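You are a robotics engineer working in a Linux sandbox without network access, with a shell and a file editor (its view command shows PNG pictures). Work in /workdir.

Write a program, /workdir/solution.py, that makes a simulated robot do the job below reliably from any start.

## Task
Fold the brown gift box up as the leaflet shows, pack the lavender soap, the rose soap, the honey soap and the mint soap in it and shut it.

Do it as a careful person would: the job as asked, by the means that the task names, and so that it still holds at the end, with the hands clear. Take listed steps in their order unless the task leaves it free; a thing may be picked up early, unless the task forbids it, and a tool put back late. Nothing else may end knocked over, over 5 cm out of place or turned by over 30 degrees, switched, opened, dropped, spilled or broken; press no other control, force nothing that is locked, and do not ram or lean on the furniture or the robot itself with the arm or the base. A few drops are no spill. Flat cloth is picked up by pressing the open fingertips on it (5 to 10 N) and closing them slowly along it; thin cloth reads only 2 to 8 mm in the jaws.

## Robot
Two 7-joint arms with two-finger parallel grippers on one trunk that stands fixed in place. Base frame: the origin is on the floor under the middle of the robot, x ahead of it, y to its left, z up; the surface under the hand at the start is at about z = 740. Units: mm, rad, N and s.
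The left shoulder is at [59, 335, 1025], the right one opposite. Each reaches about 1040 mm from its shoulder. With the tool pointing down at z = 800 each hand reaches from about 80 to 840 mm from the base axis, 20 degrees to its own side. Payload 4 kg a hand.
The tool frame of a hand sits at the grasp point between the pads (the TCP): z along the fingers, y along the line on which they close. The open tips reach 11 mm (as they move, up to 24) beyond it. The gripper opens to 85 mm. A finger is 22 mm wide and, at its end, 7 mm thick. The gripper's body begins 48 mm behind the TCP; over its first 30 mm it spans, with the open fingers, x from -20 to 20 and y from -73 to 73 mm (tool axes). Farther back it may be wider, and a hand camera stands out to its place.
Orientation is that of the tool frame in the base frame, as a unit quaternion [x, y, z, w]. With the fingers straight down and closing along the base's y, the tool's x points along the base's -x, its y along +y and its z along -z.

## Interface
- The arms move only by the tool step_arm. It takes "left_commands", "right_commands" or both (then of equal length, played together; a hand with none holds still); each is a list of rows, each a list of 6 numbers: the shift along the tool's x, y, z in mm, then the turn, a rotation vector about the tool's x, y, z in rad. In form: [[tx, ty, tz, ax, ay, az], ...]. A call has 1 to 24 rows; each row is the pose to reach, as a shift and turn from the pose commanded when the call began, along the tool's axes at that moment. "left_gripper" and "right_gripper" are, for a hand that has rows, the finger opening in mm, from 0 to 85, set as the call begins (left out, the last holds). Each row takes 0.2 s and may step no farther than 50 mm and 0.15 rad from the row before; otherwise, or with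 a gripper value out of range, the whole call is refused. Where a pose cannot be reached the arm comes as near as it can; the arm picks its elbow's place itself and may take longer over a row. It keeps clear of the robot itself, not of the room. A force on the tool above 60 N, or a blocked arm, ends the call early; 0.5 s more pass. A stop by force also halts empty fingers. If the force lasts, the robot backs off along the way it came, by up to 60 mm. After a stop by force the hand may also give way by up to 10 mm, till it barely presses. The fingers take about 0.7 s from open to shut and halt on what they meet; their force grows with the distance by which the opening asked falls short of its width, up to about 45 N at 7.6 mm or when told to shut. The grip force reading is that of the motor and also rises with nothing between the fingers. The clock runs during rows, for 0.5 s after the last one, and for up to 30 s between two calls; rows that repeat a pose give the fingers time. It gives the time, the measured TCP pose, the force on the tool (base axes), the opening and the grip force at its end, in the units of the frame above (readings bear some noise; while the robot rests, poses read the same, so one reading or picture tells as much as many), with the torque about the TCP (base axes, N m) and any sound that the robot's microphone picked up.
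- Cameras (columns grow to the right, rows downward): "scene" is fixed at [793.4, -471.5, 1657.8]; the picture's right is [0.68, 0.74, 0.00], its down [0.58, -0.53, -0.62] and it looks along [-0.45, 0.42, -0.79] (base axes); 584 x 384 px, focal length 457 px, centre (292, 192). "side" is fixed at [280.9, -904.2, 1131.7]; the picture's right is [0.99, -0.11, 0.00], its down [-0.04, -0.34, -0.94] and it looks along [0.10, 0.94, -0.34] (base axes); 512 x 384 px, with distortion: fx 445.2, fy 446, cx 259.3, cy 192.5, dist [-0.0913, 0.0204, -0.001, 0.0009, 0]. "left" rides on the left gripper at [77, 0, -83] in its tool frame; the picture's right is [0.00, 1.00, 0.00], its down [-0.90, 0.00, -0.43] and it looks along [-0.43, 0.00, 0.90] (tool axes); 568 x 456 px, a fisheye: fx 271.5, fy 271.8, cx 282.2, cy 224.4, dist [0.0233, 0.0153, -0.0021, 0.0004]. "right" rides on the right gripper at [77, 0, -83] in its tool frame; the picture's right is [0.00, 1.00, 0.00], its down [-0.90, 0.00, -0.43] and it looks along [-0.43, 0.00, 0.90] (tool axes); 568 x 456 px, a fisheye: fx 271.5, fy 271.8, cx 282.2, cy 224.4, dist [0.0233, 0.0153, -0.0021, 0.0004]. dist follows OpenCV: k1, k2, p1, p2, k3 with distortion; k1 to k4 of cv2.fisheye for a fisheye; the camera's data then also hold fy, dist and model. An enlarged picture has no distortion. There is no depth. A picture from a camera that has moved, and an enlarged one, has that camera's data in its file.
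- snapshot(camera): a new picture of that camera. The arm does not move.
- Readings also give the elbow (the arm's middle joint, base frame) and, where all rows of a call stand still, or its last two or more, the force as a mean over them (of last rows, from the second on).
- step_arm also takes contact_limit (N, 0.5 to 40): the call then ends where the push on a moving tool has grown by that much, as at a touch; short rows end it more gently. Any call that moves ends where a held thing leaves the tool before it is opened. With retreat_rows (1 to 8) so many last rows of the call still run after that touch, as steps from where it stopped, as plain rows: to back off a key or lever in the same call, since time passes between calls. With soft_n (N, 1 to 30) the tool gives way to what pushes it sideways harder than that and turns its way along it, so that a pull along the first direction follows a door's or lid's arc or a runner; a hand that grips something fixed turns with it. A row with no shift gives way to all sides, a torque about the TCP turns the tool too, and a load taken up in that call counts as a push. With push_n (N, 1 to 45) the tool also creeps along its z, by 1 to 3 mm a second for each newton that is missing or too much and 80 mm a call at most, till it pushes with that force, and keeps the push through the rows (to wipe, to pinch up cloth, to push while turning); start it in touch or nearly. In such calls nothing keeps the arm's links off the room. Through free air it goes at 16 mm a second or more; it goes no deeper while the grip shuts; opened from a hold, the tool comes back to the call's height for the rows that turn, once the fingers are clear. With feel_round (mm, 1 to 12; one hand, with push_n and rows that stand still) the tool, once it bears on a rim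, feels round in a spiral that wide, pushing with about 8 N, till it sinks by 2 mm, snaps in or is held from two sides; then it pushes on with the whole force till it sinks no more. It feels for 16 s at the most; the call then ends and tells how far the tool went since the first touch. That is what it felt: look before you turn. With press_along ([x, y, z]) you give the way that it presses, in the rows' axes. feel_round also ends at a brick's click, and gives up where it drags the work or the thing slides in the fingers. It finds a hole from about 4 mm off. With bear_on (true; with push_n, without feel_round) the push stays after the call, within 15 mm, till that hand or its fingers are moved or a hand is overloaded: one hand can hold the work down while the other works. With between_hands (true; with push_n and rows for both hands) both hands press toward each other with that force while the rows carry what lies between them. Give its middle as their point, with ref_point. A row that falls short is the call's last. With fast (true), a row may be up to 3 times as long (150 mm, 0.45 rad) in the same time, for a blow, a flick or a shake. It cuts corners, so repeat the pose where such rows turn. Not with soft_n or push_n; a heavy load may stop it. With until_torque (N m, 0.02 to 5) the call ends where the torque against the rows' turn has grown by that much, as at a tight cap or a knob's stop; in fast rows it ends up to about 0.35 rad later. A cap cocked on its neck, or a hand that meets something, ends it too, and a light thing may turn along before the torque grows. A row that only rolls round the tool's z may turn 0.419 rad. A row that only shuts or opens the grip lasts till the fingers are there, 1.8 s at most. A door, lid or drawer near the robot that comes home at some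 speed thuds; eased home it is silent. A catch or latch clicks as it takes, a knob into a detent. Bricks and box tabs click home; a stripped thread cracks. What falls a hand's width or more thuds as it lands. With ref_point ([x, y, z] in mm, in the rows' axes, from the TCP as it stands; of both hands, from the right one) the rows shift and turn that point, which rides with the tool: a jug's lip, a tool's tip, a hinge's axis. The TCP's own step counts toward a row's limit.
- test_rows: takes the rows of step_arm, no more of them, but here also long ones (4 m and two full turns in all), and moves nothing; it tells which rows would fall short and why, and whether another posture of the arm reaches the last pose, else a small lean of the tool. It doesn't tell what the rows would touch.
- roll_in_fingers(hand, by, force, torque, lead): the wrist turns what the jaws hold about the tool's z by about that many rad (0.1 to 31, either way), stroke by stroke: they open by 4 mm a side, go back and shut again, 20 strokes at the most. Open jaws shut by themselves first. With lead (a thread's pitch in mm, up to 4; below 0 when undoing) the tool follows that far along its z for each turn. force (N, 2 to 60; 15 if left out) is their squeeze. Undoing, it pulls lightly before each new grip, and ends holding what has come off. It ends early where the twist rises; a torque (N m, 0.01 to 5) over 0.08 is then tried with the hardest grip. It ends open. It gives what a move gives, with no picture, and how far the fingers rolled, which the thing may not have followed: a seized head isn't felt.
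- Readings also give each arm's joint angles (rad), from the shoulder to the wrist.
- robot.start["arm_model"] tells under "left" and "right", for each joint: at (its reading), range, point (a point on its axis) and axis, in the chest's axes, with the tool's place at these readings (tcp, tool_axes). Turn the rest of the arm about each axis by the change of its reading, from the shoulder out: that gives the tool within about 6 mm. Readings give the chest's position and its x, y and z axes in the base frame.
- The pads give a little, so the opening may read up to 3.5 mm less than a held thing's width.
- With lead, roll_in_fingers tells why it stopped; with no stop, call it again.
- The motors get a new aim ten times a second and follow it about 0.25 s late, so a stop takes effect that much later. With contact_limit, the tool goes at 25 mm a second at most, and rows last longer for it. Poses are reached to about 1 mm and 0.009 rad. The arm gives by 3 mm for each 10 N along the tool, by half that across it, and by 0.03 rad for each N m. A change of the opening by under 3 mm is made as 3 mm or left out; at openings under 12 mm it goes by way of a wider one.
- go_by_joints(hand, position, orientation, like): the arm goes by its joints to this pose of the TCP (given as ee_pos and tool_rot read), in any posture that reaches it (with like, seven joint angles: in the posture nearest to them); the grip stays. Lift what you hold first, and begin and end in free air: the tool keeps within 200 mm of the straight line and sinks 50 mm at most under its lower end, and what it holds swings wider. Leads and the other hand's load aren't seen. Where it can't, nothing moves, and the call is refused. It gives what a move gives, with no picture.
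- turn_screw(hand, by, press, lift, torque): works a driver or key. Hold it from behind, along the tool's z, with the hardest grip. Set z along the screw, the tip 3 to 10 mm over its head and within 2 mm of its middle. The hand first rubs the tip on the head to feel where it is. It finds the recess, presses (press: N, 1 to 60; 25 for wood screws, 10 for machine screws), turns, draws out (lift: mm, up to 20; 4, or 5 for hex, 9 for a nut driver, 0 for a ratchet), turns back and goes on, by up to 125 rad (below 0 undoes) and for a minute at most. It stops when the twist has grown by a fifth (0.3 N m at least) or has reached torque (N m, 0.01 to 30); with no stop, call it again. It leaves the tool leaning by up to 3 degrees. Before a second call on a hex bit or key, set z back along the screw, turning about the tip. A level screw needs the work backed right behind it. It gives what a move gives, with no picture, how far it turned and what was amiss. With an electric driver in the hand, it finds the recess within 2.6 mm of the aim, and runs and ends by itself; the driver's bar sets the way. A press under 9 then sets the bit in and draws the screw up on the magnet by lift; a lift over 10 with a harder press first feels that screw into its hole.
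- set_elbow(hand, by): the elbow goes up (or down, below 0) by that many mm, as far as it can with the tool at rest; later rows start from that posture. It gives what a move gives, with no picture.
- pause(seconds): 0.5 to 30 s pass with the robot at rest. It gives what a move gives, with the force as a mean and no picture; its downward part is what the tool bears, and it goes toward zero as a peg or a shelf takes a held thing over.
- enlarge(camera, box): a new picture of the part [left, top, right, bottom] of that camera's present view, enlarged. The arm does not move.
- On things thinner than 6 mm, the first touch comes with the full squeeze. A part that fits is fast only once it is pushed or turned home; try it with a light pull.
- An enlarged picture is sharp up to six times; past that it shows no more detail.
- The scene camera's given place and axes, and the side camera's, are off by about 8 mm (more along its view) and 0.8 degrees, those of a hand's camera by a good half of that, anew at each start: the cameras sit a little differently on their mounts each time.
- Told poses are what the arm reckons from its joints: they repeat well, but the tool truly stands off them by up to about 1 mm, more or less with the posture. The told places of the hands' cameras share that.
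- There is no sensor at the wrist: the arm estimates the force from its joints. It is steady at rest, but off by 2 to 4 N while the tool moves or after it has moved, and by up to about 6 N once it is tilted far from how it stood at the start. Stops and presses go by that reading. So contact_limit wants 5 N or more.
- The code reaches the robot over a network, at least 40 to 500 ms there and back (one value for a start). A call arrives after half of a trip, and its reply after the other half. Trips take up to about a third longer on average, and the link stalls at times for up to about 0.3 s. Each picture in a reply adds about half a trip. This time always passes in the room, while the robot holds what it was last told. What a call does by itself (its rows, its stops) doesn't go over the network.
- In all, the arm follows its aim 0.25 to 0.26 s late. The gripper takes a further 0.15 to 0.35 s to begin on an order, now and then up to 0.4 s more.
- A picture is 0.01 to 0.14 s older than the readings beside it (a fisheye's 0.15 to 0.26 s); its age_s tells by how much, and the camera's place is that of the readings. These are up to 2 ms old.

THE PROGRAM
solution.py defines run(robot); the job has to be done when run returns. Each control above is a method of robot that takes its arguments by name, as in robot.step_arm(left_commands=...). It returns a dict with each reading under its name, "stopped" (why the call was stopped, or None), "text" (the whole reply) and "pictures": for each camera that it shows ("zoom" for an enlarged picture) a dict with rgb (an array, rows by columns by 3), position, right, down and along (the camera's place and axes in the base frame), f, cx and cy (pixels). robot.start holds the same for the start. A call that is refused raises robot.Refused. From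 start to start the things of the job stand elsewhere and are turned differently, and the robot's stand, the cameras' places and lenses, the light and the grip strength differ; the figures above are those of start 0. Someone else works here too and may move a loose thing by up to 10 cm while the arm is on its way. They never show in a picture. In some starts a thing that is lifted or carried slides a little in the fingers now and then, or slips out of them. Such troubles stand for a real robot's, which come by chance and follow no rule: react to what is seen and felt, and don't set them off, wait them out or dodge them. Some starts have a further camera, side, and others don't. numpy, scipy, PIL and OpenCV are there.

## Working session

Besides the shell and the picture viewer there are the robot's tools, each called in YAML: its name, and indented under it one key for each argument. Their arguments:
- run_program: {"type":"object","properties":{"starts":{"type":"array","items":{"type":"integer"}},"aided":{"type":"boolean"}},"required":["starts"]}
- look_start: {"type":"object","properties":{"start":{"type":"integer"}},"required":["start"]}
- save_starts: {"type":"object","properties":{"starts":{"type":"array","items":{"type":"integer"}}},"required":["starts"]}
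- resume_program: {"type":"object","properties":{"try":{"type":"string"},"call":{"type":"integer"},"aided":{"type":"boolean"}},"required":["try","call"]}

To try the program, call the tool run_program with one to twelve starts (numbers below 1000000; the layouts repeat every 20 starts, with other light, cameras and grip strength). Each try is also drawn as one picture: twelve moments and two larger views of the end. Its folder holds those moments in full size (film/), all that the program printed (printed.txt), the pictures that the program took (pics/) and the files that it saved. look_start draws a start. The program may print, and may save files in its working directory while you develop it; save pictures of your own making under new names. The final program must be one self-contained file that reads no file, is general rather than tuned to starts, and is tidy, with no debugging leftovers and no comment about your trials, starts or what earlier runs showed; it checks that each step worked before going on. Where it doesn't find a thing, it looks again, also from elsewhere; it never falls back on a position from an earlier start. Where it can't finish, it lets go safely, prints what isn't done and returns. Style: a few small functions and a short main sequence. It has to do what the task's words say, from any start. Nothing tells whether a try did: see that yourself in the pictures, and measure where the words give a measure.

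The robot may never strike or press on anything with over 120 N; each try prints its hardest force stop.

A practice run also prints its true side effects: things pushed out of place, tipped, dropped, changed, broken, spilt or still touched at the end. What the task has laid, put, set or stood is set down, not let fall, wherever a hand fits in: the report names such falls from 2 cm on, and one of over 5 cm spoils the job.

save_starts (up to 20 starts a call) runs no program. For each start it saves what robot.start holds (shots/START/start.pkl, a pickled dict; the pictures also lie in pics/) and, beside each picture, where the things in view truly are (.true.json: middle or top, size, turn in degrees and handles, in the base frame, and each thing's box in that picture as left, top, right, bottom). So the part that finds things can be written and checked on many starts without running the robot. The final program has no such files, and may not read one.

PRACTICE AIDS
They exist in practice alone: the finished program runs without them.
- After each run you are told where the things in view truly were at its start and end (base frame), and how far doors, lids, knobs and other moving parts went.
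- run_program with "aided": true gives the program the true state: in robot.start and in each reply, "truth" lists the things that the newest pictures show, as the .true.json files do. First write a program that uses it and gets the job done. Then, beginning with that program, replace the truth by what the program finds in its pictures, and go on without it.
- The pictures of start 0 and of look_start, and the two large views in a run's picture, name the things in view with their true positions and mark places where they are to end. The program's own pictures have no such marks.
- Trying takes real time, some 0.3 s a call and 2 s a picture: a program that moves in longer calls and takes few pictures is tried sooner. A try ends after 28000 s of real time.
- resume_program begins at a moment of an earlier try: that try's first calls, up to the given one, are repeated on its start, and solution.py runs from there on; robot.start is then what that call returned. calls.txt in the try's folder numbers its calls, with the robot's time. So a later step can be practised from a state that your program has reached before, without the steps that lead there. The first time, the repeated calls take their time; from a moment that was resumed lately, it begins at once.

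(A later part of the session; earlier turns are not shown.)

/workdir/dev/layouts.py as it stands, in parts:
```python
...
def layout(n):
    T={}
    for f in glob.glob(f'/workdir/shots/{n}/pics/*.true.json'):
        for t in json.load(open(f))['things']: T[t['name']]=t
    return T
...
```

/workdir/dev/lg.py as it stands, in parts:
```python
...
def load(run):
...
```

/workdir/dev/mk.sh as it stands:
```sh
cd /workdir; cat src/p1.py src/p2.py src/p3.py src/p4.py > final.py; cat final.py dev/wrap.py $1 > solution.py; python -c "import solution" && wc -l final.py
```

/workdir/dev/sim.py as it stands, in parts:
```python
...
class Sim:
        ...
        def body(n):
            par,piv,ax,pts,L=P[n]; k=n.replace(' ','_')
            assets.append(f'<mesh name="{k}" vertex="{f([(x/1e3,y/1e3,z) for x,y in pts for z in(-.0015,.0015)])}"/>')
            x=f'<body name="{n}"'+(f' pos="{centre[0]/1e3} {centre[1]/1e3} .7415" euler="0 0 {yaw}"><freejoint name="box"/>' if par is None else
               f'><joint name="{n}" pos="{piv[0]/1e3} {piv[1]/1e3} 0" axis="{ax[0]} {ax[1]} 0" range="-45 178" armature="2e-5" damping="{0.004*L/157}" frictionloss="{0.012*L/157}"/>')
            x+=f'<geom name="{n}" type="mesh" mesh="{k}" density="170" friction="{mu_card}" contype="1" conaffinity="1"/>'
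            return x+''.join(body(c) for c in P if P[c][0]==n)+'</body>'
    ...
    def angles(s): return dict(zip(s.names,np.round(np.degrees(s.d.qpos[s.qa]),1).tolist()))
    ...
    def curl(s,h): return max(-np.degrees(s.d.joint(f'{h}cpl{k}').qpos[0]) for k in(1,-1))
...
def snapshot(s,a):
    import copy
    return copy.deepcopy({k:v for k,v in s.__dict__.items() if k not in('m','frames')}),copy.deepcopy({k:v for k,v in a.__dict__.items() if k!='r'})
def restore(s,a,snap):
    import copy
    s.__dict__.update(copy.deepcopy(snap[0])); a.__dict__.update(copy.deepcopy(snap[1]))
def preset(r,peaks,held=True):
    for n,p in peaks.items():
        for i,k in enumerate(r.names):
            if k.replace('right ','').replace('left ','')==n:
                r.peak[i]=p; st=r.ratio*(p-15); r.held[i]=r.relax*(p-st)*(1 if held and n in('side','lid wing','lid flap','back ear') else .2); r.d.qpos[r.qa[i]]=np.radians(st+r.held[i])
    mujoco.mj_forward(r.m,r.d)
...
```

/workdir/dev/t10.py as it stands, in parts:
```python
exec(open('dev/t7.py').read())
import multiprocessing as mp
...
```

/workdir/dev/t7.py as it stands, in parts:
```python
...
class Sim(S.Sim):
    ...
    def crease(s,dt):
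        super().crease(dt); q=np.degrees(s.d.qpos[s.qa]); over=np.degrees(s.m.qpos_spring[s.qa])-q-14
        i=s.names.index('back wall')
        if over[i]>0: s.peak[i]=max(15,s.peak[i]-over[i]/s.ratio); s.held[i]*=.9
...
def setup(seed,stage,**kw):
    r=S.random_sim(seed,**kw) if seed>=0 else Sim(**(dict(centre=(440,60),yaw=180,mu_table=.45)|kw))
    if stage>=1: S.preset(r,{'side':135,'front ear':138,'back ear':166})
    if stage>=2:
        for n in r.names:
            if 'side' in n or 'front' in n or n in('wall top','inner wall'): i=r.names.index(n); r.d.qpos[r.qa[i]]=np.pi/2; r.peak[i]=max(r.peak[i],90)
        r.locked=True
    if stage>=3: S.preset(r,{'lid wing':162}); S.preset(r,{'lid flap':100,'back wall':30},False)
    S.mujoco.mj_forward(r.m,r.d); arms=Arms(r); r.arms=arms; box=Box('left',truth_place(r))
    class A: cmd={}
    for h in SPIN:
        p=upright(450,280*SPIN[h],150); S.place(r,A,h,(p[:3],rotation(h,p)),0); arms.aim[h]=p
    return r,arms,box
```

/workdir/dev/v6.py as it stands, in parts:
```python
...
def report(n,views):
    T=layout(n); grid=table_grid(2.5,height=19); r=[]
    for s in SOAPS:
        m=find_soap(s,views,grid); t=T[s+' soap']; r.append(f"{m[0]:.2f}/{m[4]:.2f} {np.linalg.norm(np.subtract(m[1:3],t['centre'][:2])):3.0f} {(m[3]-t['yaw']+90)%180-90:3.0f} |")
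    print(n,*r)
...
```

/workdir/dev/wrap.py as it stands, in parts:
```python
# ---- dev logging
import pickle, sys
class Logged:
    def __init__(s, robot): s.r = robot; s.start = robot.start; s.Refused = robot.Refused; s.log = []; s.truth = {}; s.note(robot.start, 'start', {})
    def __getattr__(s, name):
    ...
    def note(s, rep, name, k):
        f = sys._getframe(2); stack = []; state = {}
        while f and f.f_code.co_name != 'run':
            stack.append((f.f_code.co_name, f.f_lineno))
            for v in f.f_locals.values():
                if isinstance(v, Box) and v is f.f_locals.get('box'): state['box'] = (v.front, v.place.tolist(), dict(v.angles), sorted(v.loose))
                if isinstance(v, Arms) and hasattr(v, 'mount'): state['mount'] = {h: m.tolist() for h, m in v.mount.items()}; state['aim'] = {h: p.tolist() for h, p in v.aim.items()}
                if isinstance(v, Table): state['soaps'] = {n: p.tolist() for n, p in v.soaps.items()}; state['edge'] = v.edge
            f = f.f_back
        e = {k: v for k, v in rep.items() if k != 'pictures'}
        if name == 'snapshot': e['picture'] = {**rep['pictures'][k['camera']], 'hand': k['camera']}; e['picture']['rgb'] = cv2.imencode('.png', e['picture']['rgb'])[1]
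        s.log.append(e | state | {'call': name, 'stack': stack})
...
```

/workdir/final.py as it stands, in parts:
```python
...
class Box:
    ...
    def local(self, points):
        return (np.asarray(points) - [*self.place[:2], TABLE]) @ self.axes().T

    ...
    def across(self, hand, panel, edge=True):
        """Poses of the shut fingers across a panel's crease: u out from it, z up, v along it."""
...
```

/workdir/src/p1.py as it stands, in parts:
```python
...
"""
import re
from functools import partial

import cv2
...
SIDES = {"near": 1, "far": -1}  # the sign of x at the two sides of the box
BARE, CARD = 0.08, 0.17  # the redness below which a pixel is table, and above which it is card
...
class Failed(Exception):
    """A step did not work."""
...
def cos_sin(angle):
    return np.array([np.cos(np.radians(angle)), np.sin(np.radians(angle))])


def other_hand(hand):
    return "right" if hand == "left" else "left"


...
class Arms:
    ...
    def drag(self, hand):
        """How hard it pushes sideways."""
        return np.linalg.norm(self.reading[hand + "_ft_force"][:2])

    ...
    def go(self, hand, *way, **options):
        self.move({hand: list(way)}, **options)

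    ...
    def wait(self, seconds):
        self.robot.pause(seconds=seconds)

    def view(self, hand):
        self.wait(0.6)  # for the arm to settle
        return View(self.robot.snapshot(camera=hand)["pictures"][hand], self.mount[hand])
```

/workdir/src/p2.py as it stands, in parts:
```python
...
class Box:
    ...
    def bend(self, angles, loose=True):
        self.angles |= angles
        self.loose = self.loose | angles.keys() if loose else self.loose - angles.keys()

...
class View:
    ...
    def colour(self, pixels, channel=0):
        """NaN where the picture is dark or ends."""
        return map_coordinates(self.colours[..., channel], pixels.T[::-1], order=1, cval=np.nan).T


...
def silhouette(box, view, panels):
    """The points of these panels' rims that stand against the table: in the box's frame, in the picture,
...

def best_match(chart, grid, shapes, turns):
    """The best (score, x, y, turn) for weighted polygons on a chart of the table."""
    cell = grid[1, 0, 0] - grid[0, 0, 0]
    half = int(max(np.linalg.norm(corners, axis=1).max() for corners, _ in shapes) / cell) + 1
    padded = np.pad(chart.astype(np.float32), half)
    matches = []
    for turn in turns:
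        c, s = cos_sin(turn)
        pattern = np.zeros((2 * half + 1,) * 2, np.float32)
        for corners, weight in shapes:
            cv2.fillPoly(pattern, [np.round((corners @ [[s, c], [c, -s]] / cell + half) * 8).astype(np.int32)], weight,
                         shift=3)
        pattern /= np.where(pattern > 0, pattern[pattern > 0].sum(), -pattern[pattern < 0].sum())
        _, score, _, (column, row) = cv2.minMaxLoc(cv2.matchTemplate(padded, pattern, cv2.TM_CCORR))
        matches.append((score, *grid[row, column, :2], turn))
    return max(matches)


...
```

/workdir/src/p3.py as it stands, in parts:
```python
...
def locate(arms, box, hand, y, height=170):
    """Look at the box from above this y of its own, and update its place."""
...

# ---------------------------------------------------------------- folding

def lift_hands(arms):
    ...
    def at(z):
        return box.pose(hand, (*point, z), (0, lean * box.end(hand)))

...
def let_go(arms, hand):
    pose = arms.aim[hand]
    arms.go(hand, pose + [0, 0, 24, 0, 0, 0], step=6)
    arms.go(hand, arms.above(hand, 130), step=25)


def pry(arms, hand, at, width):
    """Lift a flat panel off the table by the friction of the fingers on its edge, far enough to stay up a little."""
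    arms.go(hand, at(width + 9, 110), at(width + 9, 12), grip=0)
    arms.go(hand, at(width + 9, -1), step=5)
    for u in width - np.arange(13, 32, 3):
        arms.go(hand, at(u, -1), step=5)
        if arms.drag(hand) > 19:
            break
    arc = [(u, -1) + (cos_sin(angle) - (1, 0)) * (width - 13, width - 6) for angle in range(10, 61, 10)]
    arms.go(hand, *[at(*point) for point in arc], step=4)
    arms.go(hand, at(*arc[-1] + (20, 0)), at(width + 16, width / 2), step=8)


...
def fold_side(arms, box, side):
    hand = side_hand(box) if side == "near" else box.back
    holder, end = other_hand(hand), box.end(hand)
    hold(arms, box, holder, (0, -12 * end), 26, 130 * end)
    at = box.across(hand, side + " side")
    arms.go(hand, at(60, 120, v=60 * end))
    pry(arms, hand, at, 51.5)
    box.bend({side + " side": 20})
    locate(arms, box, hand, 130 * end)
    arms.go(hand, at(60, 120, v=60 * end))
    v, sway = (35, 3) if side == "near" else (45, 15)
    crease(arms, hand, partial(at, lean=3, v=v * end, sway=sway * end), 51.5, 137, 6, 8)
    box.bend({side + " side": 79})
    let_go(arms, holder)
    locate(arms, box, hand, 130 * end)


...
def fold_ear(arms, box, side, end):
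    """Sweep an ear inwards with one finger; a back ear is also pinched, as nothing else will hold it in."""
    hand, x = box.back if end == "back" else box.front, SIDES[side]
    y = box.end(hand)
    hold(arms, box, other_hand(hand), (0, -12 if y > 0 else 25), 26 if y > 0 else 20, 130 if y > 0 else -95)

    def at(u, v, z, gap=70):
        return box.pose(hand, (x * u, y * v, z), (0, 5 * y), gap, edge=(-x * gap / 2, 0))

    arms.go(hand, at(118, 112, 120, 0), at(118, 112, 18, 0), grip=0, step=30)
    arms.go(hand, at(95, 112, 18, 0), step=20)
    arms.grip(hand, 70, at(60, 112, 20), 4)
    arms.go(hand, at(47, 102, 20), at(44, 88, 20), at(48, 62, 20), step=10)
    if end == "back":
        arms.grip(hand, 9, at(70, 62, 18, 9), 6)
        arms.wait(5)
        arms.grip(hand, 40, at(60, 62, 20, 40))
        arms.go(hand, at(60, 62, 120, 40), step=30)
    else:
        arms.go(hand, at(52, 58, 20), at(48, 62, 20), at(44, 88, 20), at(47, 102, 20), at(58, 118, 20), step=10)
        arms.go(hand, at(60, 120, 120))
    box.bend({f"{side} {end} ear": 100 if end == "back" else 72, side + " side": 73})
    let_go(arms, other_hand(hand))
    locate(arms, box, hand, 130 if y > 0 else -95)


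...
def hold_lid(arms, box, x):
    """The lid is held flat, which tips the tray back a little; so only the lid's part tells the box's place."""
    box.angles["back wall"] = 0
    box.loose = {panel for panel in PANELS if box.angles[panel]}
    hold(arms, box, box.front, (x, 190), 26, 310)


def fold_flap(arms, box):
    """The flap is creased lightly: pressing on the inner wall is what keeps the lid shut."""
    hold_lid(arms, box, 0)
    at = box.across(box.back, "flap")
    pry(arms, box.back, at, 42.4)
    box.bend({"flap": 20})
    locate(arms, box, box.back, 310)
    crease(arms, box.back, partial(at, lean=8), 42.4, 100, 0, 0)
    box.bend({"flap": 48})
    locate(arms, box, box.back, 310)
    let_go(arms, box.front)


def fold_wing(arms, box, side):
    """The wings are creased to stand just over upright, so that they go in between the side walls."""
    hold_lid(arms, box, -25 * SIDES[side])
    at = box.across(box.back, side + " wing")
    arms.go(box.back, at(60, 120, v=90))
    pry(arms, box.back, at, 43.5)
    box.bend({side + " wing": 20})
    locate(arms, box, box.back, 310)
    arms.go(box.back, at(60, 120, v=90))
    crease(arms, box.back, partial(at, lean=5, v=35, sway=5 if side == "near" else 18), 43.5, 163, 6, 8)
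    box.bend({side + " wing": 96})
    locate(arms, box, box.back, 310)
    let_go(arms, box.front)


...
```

```bash
cd /workdir; cat > dev/t9.py <<'E'
exec(open('dev/t7.py').read())
r,arms,box=setup(4,2); S.preset(r,{'back wall':30,'lid flap':100},False); arms.wait(1)
w=r.watch
def watch():
    w(); q=r.angles(); d=r.d; p=d.body('right').xpos*1e3+d.body('right').xmat.reshape(3,3)@[0,0,24.2]
    B=d.body(name); e=B.xpos*1e3+B.xmat.reshape(3,3)@[115.5*SIDES[side],205,0]
    if p[2]<775: print(box.local(p).round(1).tolist(),box.local(e).round(1).tolist(),q[name],q['back wall'],r.F['right'],round(r.curl('right')),r.report()[:110])
for side in list(SIDES)[::int(sys.argv[1])]:
    name=('right' if side=='near' else 'left')+' lid wing'
    hold_lid(arms,box,-25*SIDES[side]); at=box.across(box.back,side+' wing'); arms.go(box.back,at(60,120,v=90)); hand=box.back
    r.watch=watch; pry(arms,hand,at,43.5); break
E
python dev/t9.py 1 | awk 'NR%3==0' | cut -c1-190; echo;  python dev/t9.py -1 | awk 'NR%4==0' | cut -c1-190 | tail -12
```

```text
[131.3, 203.8, 11.2] [115.6, 204.4, 1.5] 0.0 6.3 [-0. -0.  0.] 0 touch {'left:pad>lid': 31} clear 47 
[131.3, 203.8, 7.8] [115.6, 204.4, 1.5] 0.0 6.3 [ 0. -0.  4.] 0 touch {'left:pad>lid': 31} clear 47 
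[131.3, 203.8, 1.3] [115.6, 204.4, 1.5] 0.0 6.3 [-0. -0.  4.] 0 touch {'left:pad>lid': 30} clear 47 
[131.3, 203.8, 0.3] [115.6, 204.4, 1.5] 0.0 6.3 [0. 0. 7.] 0 touch {'right:pad>table': 7, 'left:pad>lid': 30} clear 47 
[130.8, 203.8, 0.3] [115.6, 204.4, 1.5] 0.0 6.3 [-5.  0.  7.] 0 touch {'right:pad>table': 12, 'left:pad>lid': 31} clear 46 
[125.0, 203.8, 0.3] [115.6, 204.4, 1.5] 0.0 6.3 [-6. -0.  7.] 0 touch {'left:pad>lid': 31} clear 41 
[121.8, 203.8, 0.3] [115.6, 204.4, 1.5] 0.0 6.3 [-11.  -0.   7.] 0 touch {'right:pad>table': 3, 'left:pad>lid': 31, 'right:pad>right lid wing': 2} clear 39 
[121.8, 203.8, 0.2] [115.5, 204.4, 1.5] 0.0 6.3 [-16.  -0.   7.] 0 touch {'right:pad>table': 5, 'left:pad>lid': 30, 'right:pad>right lid wing': 7} clear 39 
[121.7, 203.8, 0.2] [115.5, 204.4, 1.5] 0.0 6.3 [-18.  -0.   7.] 0 touch {'right:pad>table': 7, 'left:pad>lid': 30, 'right:pad>right lid wing': 7} clear 39 
[121.7, 203.8, 0.2] [115.4, 204.4, 1.5] 0.0 6.3 [-20.  -0.   7.] 0 touch {'right:pad>table': 6, 'left:pad>lid': 31, 'right:pad>right lid wing': 8} clear 39 
[121.6, 203.8, 0.8] [115.3, 204.5, 2.1] 0.8 6.3 [-20.  -0.  -2.] 0 touch {'left:pad>lid': 31, 'right:pad>right lid wing': 10} clear 39 
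[121.3, 203.9, 5.3] [115.0, 204.5, 6.6] 6.7 6.3 [-20.  -0.  -4.] 0 touch {'left:pad>lid': 31, 'right:pad>right lid wing': 10} clear 38 
[120.5, 203.9, 10.0] [114.1, 204.5, 11.2] 12.9 6.2 [-20.  -0.  -3.] 0 touch {'left:pad>lid': 31, 'right:pad>right lid wing': 10} clear 38 
[119.1, 203.9, 15.0] [112.6, 204.6, 15.8] 19.3 6.3 [-21.  -0.  -2.] 0 touch {'left:pad>lid': 36, 'right:pad>right lid wing': 11} clear 39 
[116.9, 204.0, 20.2] [110.6, 204.7, 20.4] 25.8 6.3 [-21.  -0.   2.] 0 touch {'left:pad>lid': 31, 'right:pad>right lid wing': 10} clear 39 
[103.8, 203.8, 23.0] [114.4, 204.7, 7.4] 7.8 6.3 [-8. -0. -2.] 0 touch {'left:pad>lid': 31} clear 34 
[96.4, 203.8, 26.4] [114.4, 204.7, 7.9] 8.4 6.2 [-1. -0. -2.] 0 touch {'left:pad>lid': 31} clear 32 
[93.1, 203.8, 29.3] [114.4, 204.7, 7.9] 8.5 6.2 [-1. -0. -2.] 0 touch {'left:pad>lid': 32} clear 31 
[91.0, 203.8, 30.6] [114.4, 204.7, 7.9] 8.5 6.1 [-0. -0. -0.] 0 touch {'left:pad>lid': 31} clear 31 
[94.9, 203.8, 30.6] [114.4, 204.7, 7.9] 8.5 6.2 [ 4. -0.  0.] 0 touch {'left:pad>lid': 31} clear 32 
[104.6, 203.8, 30.6] [114.4, 204.7, 7.9] 8.5 6.1 [ 4. -0. -0.] 0 touch {'left:pad>lid': 32} clear 37 
[114.7, 203.8, 28.8] [114.4, 204.7, 7.9] 8.5 6.2 [ 4. -0.  2.] 0 touch {'left:pad>lid': 31} clear 42 
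[124.9, 203.8, 25.1] [114.4, 204.7, 7.9] 8.5 6.1 [ 4. -0.  2.] 0 touch {'left:pad>lid': 31} clear 47 
[135.2, 203.8, 21.5] [114.4, 204.7, 7.9] 8.5 6.2 [ 4. -0.  2.] 0 touch {'left:pad>lid': 32} clear 53 

[-121.6, 203.8, 0.2] [-115.4, 204.5, 1.5] 0.0 6.3 [17. -0.  7.] 0 touch {'right:pad>table': 4, 'left:pad>lid': 31, 'right:pad>left lid wing': 8} clear 39 
[-121.6, 203.8, 0.2] [-115.3, 204.6, 1.5] 0.0 6.3 [21. -0.  7.] 0 touch {'right:pad>table': 5, 'left:pad>lid': 30, 'right:pad>left lid wing': 9} clear 39 
[-121.5, 203.8, 0.2] [-115.2, 204.6, 1.5] 0.1 6.3 [21. -0.  1.] 0 touch {'right:pad>table': 1, 'left:pad>lid': 31, 'right:pad>left lid wing': 10} clear 39 
[-121.2, 203.8, 5.3] [-114.8, 204.6, 6.6] 6.7 6.3 [21. -0. -4.] 0 touch {'left:pad>lid': 31, 'right:pad>left lid wing': 11} clear 39 
[-120.0, 203.9, 11.7] [-113.5, 204.6, 12.8] 15.2 5.8 [22. -0. -3.] 0 touch {'left:pad>lid': 31, 'right:pad>left lid wing': 11} clear 39 
[-117.5, 203.9, 18.8] [-110.9, 204.6, 19.8] 25.0 5.8 [22. -0.  1.] 0 touch {'left:pad>lid': 32, 'right:pad>left lid wing': 11} clear 39 
[-113.9, 203.9, 25.3] [-107.1, 204.7, 26.2] 34.7 5.9 [21. -0.  6.] 0 touch {'left:pad>lid': 31, 'right:pad>left lid wing': 11} clear 40 
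[-109.3, 203.9, 31.0] [-102.4, 204.7, 31.8] 44.3 5.8 [21. -0. 10.] 0 touch {'left:pad>lid': 31, 'right:pad>left lid wing': 12} clear 40 
[-105.6, 203.9, 34.4] [-98.8, 204.7, 35.0] 50.4 6.1 [11. -0. 12.] 0 touch {'left:pad>lid': 32, 'right:pad>left lid wing': 15} clear 39 
[-109.1, 203.8, 30.7] [-110.7, 204.7, 19.4] 24.4 5.8 [-1. -0.  0.] 0 touch {'left:pad>lid': 32} clear 41 
[-120.6, 203.8, 26.3] [-110.5, 204.7, 19.7] 24.9 5.8 [-4. -0.  2.] 0 touch {'left:pad>lid': 32} clear 46 
[-134.2, 203.8, 21.5] [-110.6, 204.7, 19.7] 24.9 5.8 [-4. -0.  2.] 0 touch {'left:pad>lid': 32} clear 54 
```

```bash
cd /workdir; cat > dev/t11.py <<'E'
exec(open('dev/t7.py').read())
import multiprocessing as mp
def pry(arms, hand, at, width, step, N, lean, z0=-1):
    arms.go(hand, at(width + 9, 110), at(width + 9, 12), grip=0)
    arms.go(hand, at(width + 9, z0), step=5)
    for u in width - np.arange(10, 32, 3):
        arms.go(hand, at(u, z0), step=5)
        if arms.drag(hand) > N: break
    arc = [(u, z0) + (cos_sin(angle) - (1, 0)) * (width - 13, width - 6) for angle in range(10, 61, 10)]
    arms.go(hand, *[at(*point,lean=min(lean,2+4*i)) for i,point in enumerate(arc,1)], step=step)
    arms.go(hand, at(*arc[-1] + (20, 0)), at(width + 16, width / 2), step=8)
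def trial(a):
    seed,side=a
    r,arms,box=setup(seed,2); S.preset(r,{'back wall':30,'lid flap':100},False); arms.wait(1)
    name=('right' if side=='near' else 'left')+' lid wing'
    hold_lid(arms,box,-25*SIDES[side]); at=box.across(box.back,side+' wing'); arms.go(box.back,at(60,120,v=90))
    r.arms=None; snap=S.snapshot(r,type('A',(),{})()); aim=dict(arms.aim); out=[]
    for v in V:
        S.restore(r,type('A',(),{})(),snap); r.arms=arms; arms.aim=dict(aim); pry(arms,box.back,at,43.5,*v); out.append(round(r.angles()[name]))
    return a,out
V=[(4,19,2),(9,19,2),(9,14,2),(9,24,2),(9,19,12),(4,19,12)]
with mp.Pool(2) as p:
    for l in p.imap(trial,[(s,d) for s in range(4) for d in SIDES]): print(*l)
E
time python dev/t11.py
```

```text
(0, 'near') [6, 7, 1, 7, 7, 6]
(0, 'far') [25, 25, 22, 27, 25, 25]
(1, 'near') [7, 8, 3, 24, 8, 7]
(1, 'far') [22, 22, 21, 24, 22, 22]
(2, 'near') [7, 8, 5, 9, 7, 7]
(2, 'far') [22, 22, 19, 23, 22, 22]
(3, 'near') [6, 7, 4, 12, 8, 8]
(3, 'far') [20, 20, 19, 22, 20, 20]
real	0m46.088s
user	1m25.730s
sys	0m0.071s
```

```bash
cd /workdir; python - <<'E'
s=open('src/p3.py').read()
s=s.replace("for point in arc], step=4)","for point in arc], step=9)").replace("arms.drag(hand) > 19","arms.drag(hand) > 20")
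s=s.replace('''    let_go(arms, holder)
    locate(arms, box, hand, 130 * end)
''','''    let_go(arms, holder)
    check(box, locate(arms, box, hand, 130 * end), side + " side", 60)
''')
s=s.replace('''    let_go(arms, other_hand(hand))
    locate(arms, box, hand, 130 if y > 0 else -95)
''','''    let_go(arms, other_hand(hand))
    check(box, locate(arms, box, hand, 130 if y > 0 else -95), f"{side} {end} ear", 40)
''')
s=s.replace('''    box.bend({"flap": 48})
    locate(arms, box, box.back, 310)
''','''    box.bend({"flap": 48})
    check(box, locate(arms, box, box.back, 310), "flap", 35)
''')
s=s.replace('''    box.bend({side + " wing": 96})
    locate(arms, box, box.back, 310)
''','''    box.bend({side + " wing": 96})
    check(box, locate(arms, box, box.back, 310), side + " wing", 80)
''')
s=s.replace('''# ---------------------------------------------------------------- folding
''','''def check(box, view, panel, least):
    if seen_angle(box, view, panel) < least:
        raise Failed(f"the {panel} does not stand up")


# ---------------------------------------------------------------- folding
''')
open('src/p3.py','w').write(s)
s=open('src/p2.py').read()
s=s.replace('''def best_match(''','''def seen_angle(box, view, panel):
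    """The angle at which the panel's rim best parts card from table in the picture."""
    probe = deepcopy(box)

    def score(angle):
        probe.angles[panel] = angle
        _, pixels, outward = silhouette(probe, view, {panel})
        return np.sum((view.colour(pixels - 2 * outward) > CARD) & (view.colour(pixels + 2 * outward) < BARE))
    return max(range(0, 130, 2), key=score)


def best_match(''')
open('src/p2.py','w').write(s)
s=open('src/p1.py').read()
s=s.replace("import re\n","import re\nfrom copy import deepcopy\n")
open('src/p1.py','w').write(s)
E
cat > dev/truthcheck.py <<'E'

vision_angle = seen_angle
def seen_angle(box, view, panel):
    seen = vision_angle(box, view, panel)
    mirror = box.front == 'right'
    name = panel.replace('wing', 'lid wing').replace('flap', 'lid flap').replace('near', 'left' if mirror else 'right').replace('far', 'right' if mirror else 'left')
    true = LOGGER[0].truth.get('brown gift box ' + name)
    print('check', panel, 'seen', seen, 'true', true)
    return seen if true is None else true
E
python - <<'E'
s=open('/workdir/dev/wrap.py').read()
s=s.replace("import pickle, sys\n","import pickle, sys\nLOGGER = []\n").replace("s.truth = {}; s.note","s.truth = {}; LOGGER.append(s); s.note")
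s=s.replace("        e = {k: v for k, v in rep.items()","        s.truth.update({t['name']: round(t['now']) for t in rep.get('truth') or [] if 'now' in t})\n        e = {k: v for k, v in rep.items()")
open('/workdir/dev/wrap.py','w').write(s)
E
sh dev/mk.sh dev/truthcheck.py; python - <<'E'
import sys; sys.path.insert(0,'/workdir/dev')
from lg import *
for r in('034_start0','034_start13'):
    L=load(r); print(r,L[40]['box'][0],[(k,v['centre'],v.get('yaw')) for k,v in L[-1]['T'].items() if 'centre' in v and ('gift' in k or 'side' in k)]); print([v for k,v in L[-1]['T'].items() if 'side' in k])
E
cat dev/layouts.py; python - <<'E'
import sys; sys.path.insert(0,'/workdir/dev')
from layouts import layout
for n in range(20):
    T=layout(n); b=T['brown gift box']; print(n,[round(v) for v in b['centre'][:2]],round(b['yaw']),end=' | ')
E
```

```text
945 final.py
034_start0 left [('brown gift box', [523.0, 71.0, 742.0], 174.0), ('right side', [422.0, 80.0, 748.0], None), ('left side', [625.0, 61.0, 742.0], None)]
[{'name': 'brown gift box inside', 'top': [523.0, 69.0, 743.0], 'size': [126.0, 126.0], 'yaw': 174.0}, {'name': 'brown gift box right side', 'centre': [422.0, 80.0, 748.0], 'moves': 'turns', 'axis': [0.1, 1.0, 0.0], 'pivot': [447.0, 78.0, 742.0], 'now': 14.8, 'shut_open': [90.0, 0.0]}, {'name': 'brown gift box left side', 'centre': [625.0, 61.0, 742.0], 'moves': 'turns', 'axis': [-0.1, -1.0, 0.0], 'pivot': [599.0, 63.0, 742.0], 'now': 0.1, 'shut_open': [90.0, 0.0]}]
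034_start13 right [('brown gift box', [486.0, -55.0, 742.0], -25.0), ('left side', [393.0, -12.0, 742.0], None), ('right side', [578.0, -98.0, 742.0], None)]
[{'name': 'brown gift box inside', 'top': [486.0, -53.0, 743.0], 'size': [126.0, 126.0], 'yaw': -25.0}, {'name': 'brown gift box left side', 'centre': [393.0, -12.0, 742.0], 'moves': 'turns', 'axis': [0.42, 0.91, 0.0], 'pivot': [416.0, -23.0, 742.0], 'now': 0.0, 'shut_open': [90.0, 0.0]}, {'name': 'brown gift box right side', 'centre': [578.0, -98.0, 742.0], 'moves': 'turns', 'axis': [-0.42, -0.91, 0.0], 'pivot': [555.0, -87.0, 742.0], 'now': 0.0, 'shut_open': [90.0, 0.0]}]
import json,glob,pickle,numpy as np
def layout(n):
    T={}
    for f in glob.glob(f'/workdir/shots/{n}/pics/*.true.json'):
        for t in json.load(open(f))['things']: T[t['name']]=t
    return T
if __name__=='__main__':
    exec(open('/workdir/dev/core.py').read())
    for n in range(20):
        T=layout(n); t=T['brown gift box']; b=Box(*t['centre'][:2],t['yaw']); s=pickle.load(open(f'/workdir/shots/{n}/start.pkl','rb'))
        sh={h:np.array(s['chest position'])+np.array(s['chest axes']).T@s['arm_model'][h]['point'][1] for h in SPIN}
        def d(h,p,lean):
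            q,R=b.pose(h,p,270,lean); return round(np.linalg.norm(q-R.apply([0,0,310])-sh[h]))
        print(n,t['centre'][:2],t['yaw'],np.round(sh['left']),'hold lid',d(b.front,(-30,175,0),(0,-26)),d(b.front,(0,245,0),(0,-26)),'far wing',d(b.back,(-110,200,0),(-10,0)),'far side',d(b.back,(-120,0,0),(-10,0)),
          'soaps',[tuple(int(v) for v in b.local(np.array(T[k]['centre']))[:2]) for k in T if 'soap' in k],[k for k in T if 'soap' not in k and 'box' not in k])
0 [520, 71] 173 | 1 [503, 82] -172 | 2 [564, 49] 170 | 3 [459, 27] 171 | 4 [556, 10] 174 | 5 [415, -32] -180 | 6 [440, -4] -163 | 7 [605, -7] -170 | 8 [385, -134] -27 | 9 [612, 56] 162 | 10 [571, 63] 158 | 11 [498, 64] 149 | 12 [536, 161] 155 | 13 [482, -54] -24 | 14 [522, -46] -153 | 15 [514, 32] 161 | 16 [474, -105] -179 | 17 [426, 122] -149 | 18 [413, 78] -158 | 19 [454, -37] -1 | 
```

run_program:
  starts: [0,9,13,6]
  aided: true

```text
start 0: the program ran to its end; ended at 201 s after 132 calls; force stops 0; side effects: none; picture: runs/035_start0/film.png
truly, at the start (base frame, mm): brown gift box middle [520.0, 71.0, 741.0], turned 173.0 degrees; lavender soap middle [348.0, 447.0, 749.0], turned -146.0 degrees; brown gift box inside top [520.0, 69.0, 743.0], turned 173.0 degrees; rose soap middle [494.0, 432.0, 749.0], turned -138.0 degrees; honey soap middle [382.0, -273.0, 749.0], turned -62.0 degrees; mint soap middle [422.0, -401.0, 749.0], turned 173.0 degrees; brown gift box lid middle [496.0, -137.0, 741.0], turned to 0.0 degrees (shut 90.0, open 0.0); brown gift box left lid wing middle [586.0, -151.0, 741.0], turned to 0.0 degrees (shut 90.0, open 0.0); brown gift box back wall middle [507.0, -35.0, 741.0], turned to -0.0 degrees (shut 90.0, open 0.0); brown gift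 box left back ear middle [609.0, -47.0, 741.0], turned to 0.0 degrees (shut 90.0, open 0.0); brown gift box lid flap middle [484.0, -233.0, 741.0], turned to 0.0 degrees (shut 90.0, open 0.0); brown gift box right lid wing middle [404.0, -129.0, 741.0], turned to 0.0 degrees (shut 90.0, open 0.0); brown gift box inner wall middle [539.0, 235.0, 741.0], turned to 0.0 degrees (shut 90.0, open 0.0); brown gift box wall top middle [535.0, 206.0, 741.0], turned to -0.0 degrees (shut 90.0, open 0.0); brown gift box right back ear middle [406.0, -23.0, 741.0], turned to 0.0 degrees (shut 90.0, open 0.0); brown gift box front wall middle [532.0, 178.0, 741.0], turned to -0.0 degrees (shut 90.0, open 0.0)
truly, at the end (base frame, mm): brown gift box middle [446.0, 48.0, 742.0], turned 179.0 degrees; lavender soap middle [348.0, 447.0, 749.0], turned -146.0 degrees; brown gift box inside top [446.0, 47.0, 743.0], turned 179.0 degrees; rose soap middle [494.0, 432.0, 749.0], turned -138.0 degrees; honey soap middle [533.0, -398.0, 749.0], turned 0.0 degrees; mint soap middle [422.0, -401.0, 749.0], turned 173.0 degrees; brown gift box right side middle [364.0, 50.0, 767.0], turned to 78.8 degrees (shut 90.0, open 0.0); brown gift box front wall middle [448.0, 155.0, 742.0], turned to 0.1 degrees (shut 90.0, open 0.0); brown gift box right front ear middle [367.0, 157.0, 767.0], turned to -0.0 degrees (shut 90.0, open 0.0); brown gift box left side middle [548.0, 46.0, 742.0], turned to 0.0 degrees (shut 90.0, open 0.0); brown gift box wall top middle [449.0, 184.0, 742.0], turned to -0.0 degrees (shut 90.0, open 0.0); brown gift box back wall middle [443.0, -59.0, 741.0], turned to -0.0 degrees (shut 90.0, open 0.0); brown gift box left front ear middle [550.0, 153.0, 742.0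], turned to 0.8 degrees (shut 90.0, open 0.0); brown gift box right back ear middle [362.0, -57.0, 767.0], turned to -0.0 degrees (shut 90.0, open 0.0); brown gift box inner wall middle [449.0, 213.0, 742.0], turned to -0.0 degrees (shut 90.0, open 0.0); brown gift box left back ear middle [545.0, -61.0, 742.0], turned to 0.2 degrees (shut 90.0, open 0.0)
truly, parts that move: brown gift box lid turns from 90 (shut) to 0 (open) degrees: 0 at the start, 0 to 0.1 on the way, 0 at the end; brown gift box left lid wing turns from 90 (shut) to 0 (open) degrees: 0 at the start, 0 to 0 on the way, 0 at the end; brown gift box back wall turns from 90 (shut) to 0 (open) degrees: -0 at the start, -0.1 to -0 on the way, -0 at the end; brown gift box left back ear turns from 90 (shut) to 0 (open) degrees: 0 at the start, 0 to 0.2 on the way, 0.2 at the end; brown gift box lid flap turns from 90 (shut) to 0 (open) degrees: 0 at the start, 0 to 0 on the way, 0 at the end; brown gift box right lid wing turns from 90 (shut) to 0 (open) degrees: 0 at the start, 0 to 0 on the way, 0 at the end; brown gift box inner wall turns from 90 (shut) to 0 (open) degrees: 0 at the start, 0 to 0 on the way, -0 at the end; brown gift box wall top turns from 90 (shut) to 0 (open) degrees: -0 at the start, -0 to -0 on the way, -0 at the end
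check near side seen 78 true 79
fold_side: the box is not to be made out
fold_side: the box is not to be made out
fold_side: the box is not to be made out
not done: the box is not to be made out

start 9: the program ran to its end; ended at 318 s after 162 calls; force stops 0; side effects: none; picture: runs/035_start9/film.png
truly, at the start (base frame, mm): brown gift box middle [612.0, 56.0, 741.0], turned 162.0 degrees; lavender soap middle [653.0, 399.0, 749.0], turned 107.0 degrees; brown gift box inside top [612.0, 55.0, 743.0], turned 162.0 degrees; rose soap middle [527.0, 395.0, 749.0], turned -163.0 degrees; honey soap middle [818.0, -217.0, 749.0], turned -115.0 degrees; mint soap middle [422.0, -303.0, 749.0], turned 85.0 degrees; brown gift box right front ear middle [548.0, 190.0, 741.0], turned to -0.0 degrees (shut 90.0, open 0.0); brown gift box lid flap middle [520.0, -236.0, 741.0], turned to 0.0 degrees (shut 90.0, open 0.0); brown gift box lid middle [549.0, -143.0, 741.0], turned to 0.0 degrees (shut 90.0, open 0.0); brown gift box right lid wing middle [461.0, -119.0, 741.0], turned to 0.0 degrees (shut 90.0, open 0.0); brown gift box right side middle [515.0, 87.0, 741.0], turned to -0.0 degrees (shut 90.0, open 0.0); brown gift box left lid wing middle [636.0, -174.0, 741.0], turned to 0.0 degrees (shut 90.0, open 0.0); brown gift box wall top middle [654.0, 186.0, 741.0], turned to -0.0 degrees (shut 90.0, open 0.0); brown gift box front wall middle [645.0, 159.0, 741.0], turned to -0.0 degrees (shut 90.0, open 0.0); brown gift box inner wall middle [662.0, 213.0, 741.0], turned to 0.0 degrees (shut 90.0, open 0.0); brown gift box back wall middle [580.0, -46.0, 741.0], turned to -0.0 degrees (shut 90.0, open 0.0)
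truly, at the end (base frame, mm): brown gift box middle [509.0, -6.0, 742.0], turned 179.0 degrees; lavender soap middle [653.0, 399.0, 749.0], turned 107.0 degrees; brown gift box inside top [509.0, -8.0, 743.0], turned 179.0 degrees; rose soap middle [527.0, 395.0, 749.0], turned -163.0 degrees; honey soap middle [818.0, -217.0, 749.0], turned -115.0 degrees; mint soap middle [426.0, -445.0, 749.0], turned 180.0 degrees; brown gift box right side middle [427.0, -5.0, 767.0], turned to 78.8 degrees (shut 90.0, open 0.0); brown gift box left side middle [608.0, -8.0, 754.0], turned to 28.2 degrees (shut 90.0, open 0.0); brown gift box front wall middle [510.0, 101.0, 742.0], turned to 0.1 degrees (shut 90.0, open 0.0); brown gift box right front ear middle [429.0, 103.0, 767.0], turned to 0.0 degrees (shut 90.0, open 0.0); brown gift box wall top middle [511.0, 130.0, 742.0], turned to 0.0 degrees (shut 90.0, open 0.0); brown gift box left front ear middle [609.0, 100.0, 754.0], turned to 0.7 degrees (shut 90.0, open 0.0); brown gift box back wall middle [507.0, -113.0, 742.0], turned to -0.0 degrees (shut 90.0, open 0.0); brown gift box right back ear middle [426.0, -112.0, 767.0], turned to 0.0 degrees (shut 90.0, open 0.0); brown gift box inner wall middle [511.0, 159.0, 742.0], turned to -0.0 degrees (shut 90.0, open 0.0); brown gift box left back ear middle [606.0, -114.0, 754.0], turned to 0.3 degrees (shut 90.0, open 0.0)
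truly, parts that move: brown gift box right front ear turns from 90 (shut) to 0 (open) degrees: -0 at the start, -0 to -0 on the way, 0 at the end; brown gift box lid flap turns from 90 (shut) to 0 (open) degrees: 0 at the start, 0 to 0 on the way, 0 at the end; brown gift box lid turns from 90 (shut) to 0 (open) degrees: 0 at the start, 0 to 0 on the way, -0 at the end; brown gift box right lid wing turns from 90 (shut) to 0 (open) degrees: 0 at the start, 0 to 0 on the way, 0 at the end; brown gift box right side turns from 90 (shut) to 0 (open) degrees: -0 at the start, -0 to 133.7 on the way, 78.8 at the end; brown gift box left lid wing turns from 90 (shut) to 0 (open) degrees: 0 at the start, 0 to 0 on the way, 0 at the end; brown gift box wall top turns from 90 (shut) to 0 (open) degrees: -0 at the start, -0 to -0 on the way, 0 at the end; brown gift box front wall turns from 90 (shut) to 0 (open) degrees: -0 at the start, -0 to 0.1 on the way, 0.1 at the end
check near side seen 0 true 0
fold_side: the near side does not stand up
check near side seen 80 true 79
fold_side: the box is not to be made out
fold_side: the box is not to be made out
fold_side: the box is not to be made out
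not done: the box is not to be made out

start 13: the program ran to its end; ended at 211 s after 141 calls; force stops 0; side effects: none; picture: runs/035_start13/film.png
truly, at the start (base frame, mm): brown gift box middle [482.0, -54.0, 741.0], turned -24.0 degrees; lavender soap middle [387.0, 183.0, 749.0], turned 94.0 degrees; brown gift box inside top [483.0, -52.0, 743.0], turned -24.0 degrees; rose soap middle [428.0, 266.0, 749.0], turned -72.0 degrees; honey soap middle [572.0, -320.0, 749.0], turned -61.0 degrees; mint soap middle [562.0, -434.0, 749.0], turned 31.0 degrees; brown gift box right front ear middle [531.0, -194.0, 741.0], turned to -0.0 degrees (shut 90.0, open 0.0); brown gift box left back ear middle [433.0, 86.0, 741.0], turned to 0.0 degrees (shut 90.0, open 0.0); brown gift box inner wall middle [414.0, -204.0, 741.0], turned to 0.0 degrees (shut 90.0, open 0.0); brown gift box wall top middle [426.0, -178.0, 741.0], turned to -0.0 degrees (shut 90.0, open 0.0); brown gift box front wall middle [438.0, -151.0, 741.0], turned to -0.0 degrees (shut 90.0, open 0.0); brown gift box left lid wing middle [486.0, 178.0, 741.0], turned to 0.0 degrees (shut 90.0, open 0.0); brown gift box back wall middle [526.0, 44.0, 741.0], turned to -0.0 degrees (shut 90.0, open 0.0); brown gift box lid middle [568.0, 137.0, 741.0], turned to 0.0 degrees (shut 90.0, open 0.0); brown gift box left side middle [389.0, -12.0, 741.0], turned to -0.0 degrees (shut 90.0, open 0.0); brown gift box right side middle [575.0, -96.0, 741.0], turned to -0.0 degrees (shut 90.0, open 0.0)
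truly, at the end (base frame, mm): brown gift box middle [459.0, -39.0, 742.0], turned 0.0 degrees; lavender soap middle [401.0, 406.0, 749.0], turned 0.0 degrees; brown gift box inside top [459.0, -38.0, 743.0], turned 0.0 degrees; rose soap middle [509.0, 406.0, 749.0], turned 0.0 degrees; honey soap middle [572.0, -320.0, 749.0], turned -61.0 degrees; mint soap middle [562.0, -434.0, 749.0], turned 31.0 degrees; brown gift box left side middle [377.0, -39.0, 767.0], turned to 78.5 degrees (shut 90.0, open 0.0); brown gift box front wall middle [459.0, -147.0, 742.0], turned to 0.1 degrees (shut 90.0, open 0.0); brown gift box right side middle [558.0, -39.0, 753.0], turned to 26.0 degrees (shut 90.0, open 0.0); brown gift box left front ear middle [377.0, -147.0, 767.0], turned to 0.0 degrees (shut 90.0, open 0.0); brown gift box wall top middle [459.0, -175.0, 742.0], turned to -0.0 degrees (shut 90.0, open 0.0); brown gift box right front ear middle [558.0, -147.0, 753.0], turned to 0.1 degrees (shut 90.0, open 0.0); brown gift box back wall middle [458.0, 68.0, 742.0], turned to -0.0 degrees (shut 90.0, open 0.0); brown gift box left back ear middle [377.0, 67.0, 766.0], turned to 0.0 degrees (shut 90.0, open 0.0); brown gift box inner wall middle [459.0, -204.0, 742.0], turned to -0.0 degrees (shut 90.0, open 0.0); brown gift box right back ear middle [558.0, 68.0, 753.0], turned to 0.1 degrees (shut 90.0, open 0.0)
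truly, parts that move: brown gift box right front ear turns from 90 (shut) to 0 (open) degrees: -0 at the start, -0 to 0.1 on the way, 0.1 at the end; brown gift box left back ear turns from 90 (shut) to 0 (open) degrees: 0 at the start, 0 to 0.1 on the way, 0 at the end; brown gift box inner wall turns from 90 (shut) to 0 (open) degrees: 0 at the start, 0 to 0 on the way, -0 at the end; brown gift box wall top turns from 90 (shut) to 0 (open) degrees: -0 at the start, -0 to -0 on the way, -0 at the end; brown gift box front wall turns from 90 (shut) to 0 (open) degrees: -0 at the start, -0 to 0.1 on the way, 0.1 at the end; brown gift box left lid wing turns from 90 (shut) to 0 (open) degrees: 0 at the start, 0 to 0 on the way, 0 at the end; brown gift box back wall turns from 90 (shut) to 0 (open) degrees: -0 at the start, -0.1 to -0 on the way, -0 at the end; brown gift box lid turns from 90 (shut) to 0 (open) degrees: 0 at the start, 0 to 0.1 on the way, 0 at the end
check near side seen 78 true 78
fold_side: the box is not to be made out
fold_side: the box is not to be made out
fold_side: the box is not to be made out
not done: the box is not to be made out

start 6: the program ran to its end; ended at 366 s after 195 calls; force stops 0; side effects: none; picture: runs/035_start6/film.png
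truly, at the start (base frame, mm): brown gift box middle [440.0, -4.0, 741.0], turned -163.0 degrees; lavender soap middle [424.0, 295.0, 749.0], turned -60.0 degrees; brown gift box inside top [440.0, -6.0, 743.0], turned -163.0 degrees; rose soap middle [564.0, 238.0, 749.0], turned 124.0 degrees; honey soap middle [482.0, -421.0, 749.0], turned -132.0 degrees; mint soap middle [274.0, -300.0, 749.0], turned 26.0 degrees; brown gift box left front ear middle [506.0, 128.0, 741.0], turned to -0.0 degrees (shut 90.0, open 0.0); brown gift box lid middle [500.0, -205.0, 741.0], turned to 0.0 degrees (shut 90.0, open 0.0); brown gift box left side middle [537.0, 25.0, 741.0], turned to -0.0 degrees (shut 90.0, open 0.0); brown gift box front wall middle [409.0, 98.0, 741.0], turned to -0.0 degrees (shut 90.0, open 0.0); brown gift box wall top middle [400.0, 126.0, 741.0], turned to -0.0 degrees (shut 90.0, open 0.0); brown gift box left lid wing middle [589.0, -181.0, 741.0], turned to 0.0 degrees (shut 90.0, open 0.0); brown gift box inner wall middle [392.0, 153.0, 741.0], turned to 0.0 degrees (shut 90.0, open 0.0); brown gift box back wall middle [470.0, -107.0, 741.0], turned to -0.0 degrees (shut 90.0, open 0.0); brown gift box right lid wing middle [413.0, -234.0, 741.0], turned to 0.0 degrees (shut 90.0, open 0.0); brown gift box lid flap middle [528.0, -298.0, 741.0], turned to 0.0 degrees (shut 90.0, open 0.0)
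truly, at the end (base frame, mm): brown gift box middle [448.0, 47.0, 742.0], turned 179.0 degrees; lavender soap middle [426.0, 346.0, 749.0], turned 0.0 degrees; brown gift box inside top [448.0, 45.0, 743.0], turned 179.0 degrees; rose soap middle [631.0, 274.0, 749.0], turned 179.0 degrees; honey soap middle [488.0, -447.0, 749.0], turned 180.0 degrees; mint soap middle [379.0, -483.0, 749.0], turned 0.0 degrees; brown gift box right side middle [366.0, 48.0, 767.0], turned to 78.5 degrees (shut 90.0, open 0.0); brown gift box left side middle [529.0, 46.0, 767.0], turned to 79.2 degrees (shut 90.0, open 0.0); brown gift box front wall middle [450.0, 154.0, 742.0], turned to 0.0 degrees (shut 90.0, open 0.0); brown gift box right front ear middle [368.0, 156.0, 767.0], turned to 0.0 degrees (shut 90.0, open 0.0); brown gift box left front ear middle [531.0, 153.0, 767.0], turned to -0.3 degrees (shut 90.0, open 0.0); brown gift box wall top middle [450.0, 183.0, 742.0], turned to -0.0 degrees (shut 90.0, open 0.0); brown gift box back wall middle [446.0, -60.0, 742.0], turned to -0.0 degrees (shut 90.0, open 0.0); brown gift box right back ear middle [365.0, -58.0, 766.0], turned to 0.0 degrees (shut 90.0, open 0.0); brown gift box left back ear middle [528.0, -61.0, 767.0], turned to -0.3 degrees (shut 90.0, open 0.0); brown gift box inner wall middle [451.0, 212.0, 742.0], turned to -0.0 degrees (shut 90.0, open 0.0)
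truly, parts that move: brown gift box left front ear turns from 90 (shut) to 0 (open) degrees: -0 at the start, -0.3 to 0.1 on the way, -0.3 at the end; brown gift box lid turns from 90 (shut) to 0 (open) degrees: 0 at the start, 0 to 0 on the way, -0 at the end; brown gift box left side turns from 90 (shut) to 0 (open) degrees: -0 at the start, -0 to 134.3 on the way, 79.2 at the end; brown gift box front wall turns from 90 (shut) to 0 (open) degrees: -0 at the start, -0 to 0.1 on the way, 0 at the end; brown gift box wall top turns from 90 (shut) to 0 (open) degrees: -0 at the start, -0 to -0 on the way, -0 at the end; brown gift box left lid wing turns from 90 (shut) to 0 (open) degrees: 0 at the start, 0 to 0.1 on the way, 0.1 at the end; brown gift box inner wall turns from 90 (shut) to 0 (open) degrees: 0 at the start, 0 to 0 on the way, -0 at the end; brown gift box back wall turns from 90 (shut) to 0 (open) degrees: -0 at the start, -0 to -0 on the way, -0 at the end
check near side seen 78 true 79
check far side seen 80 true 79
fold_ear: the box is not to be made out
fold_ear: the box is not to be made out
fold_ear: the box is not to be made out
not done: the box is not to be made out
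```

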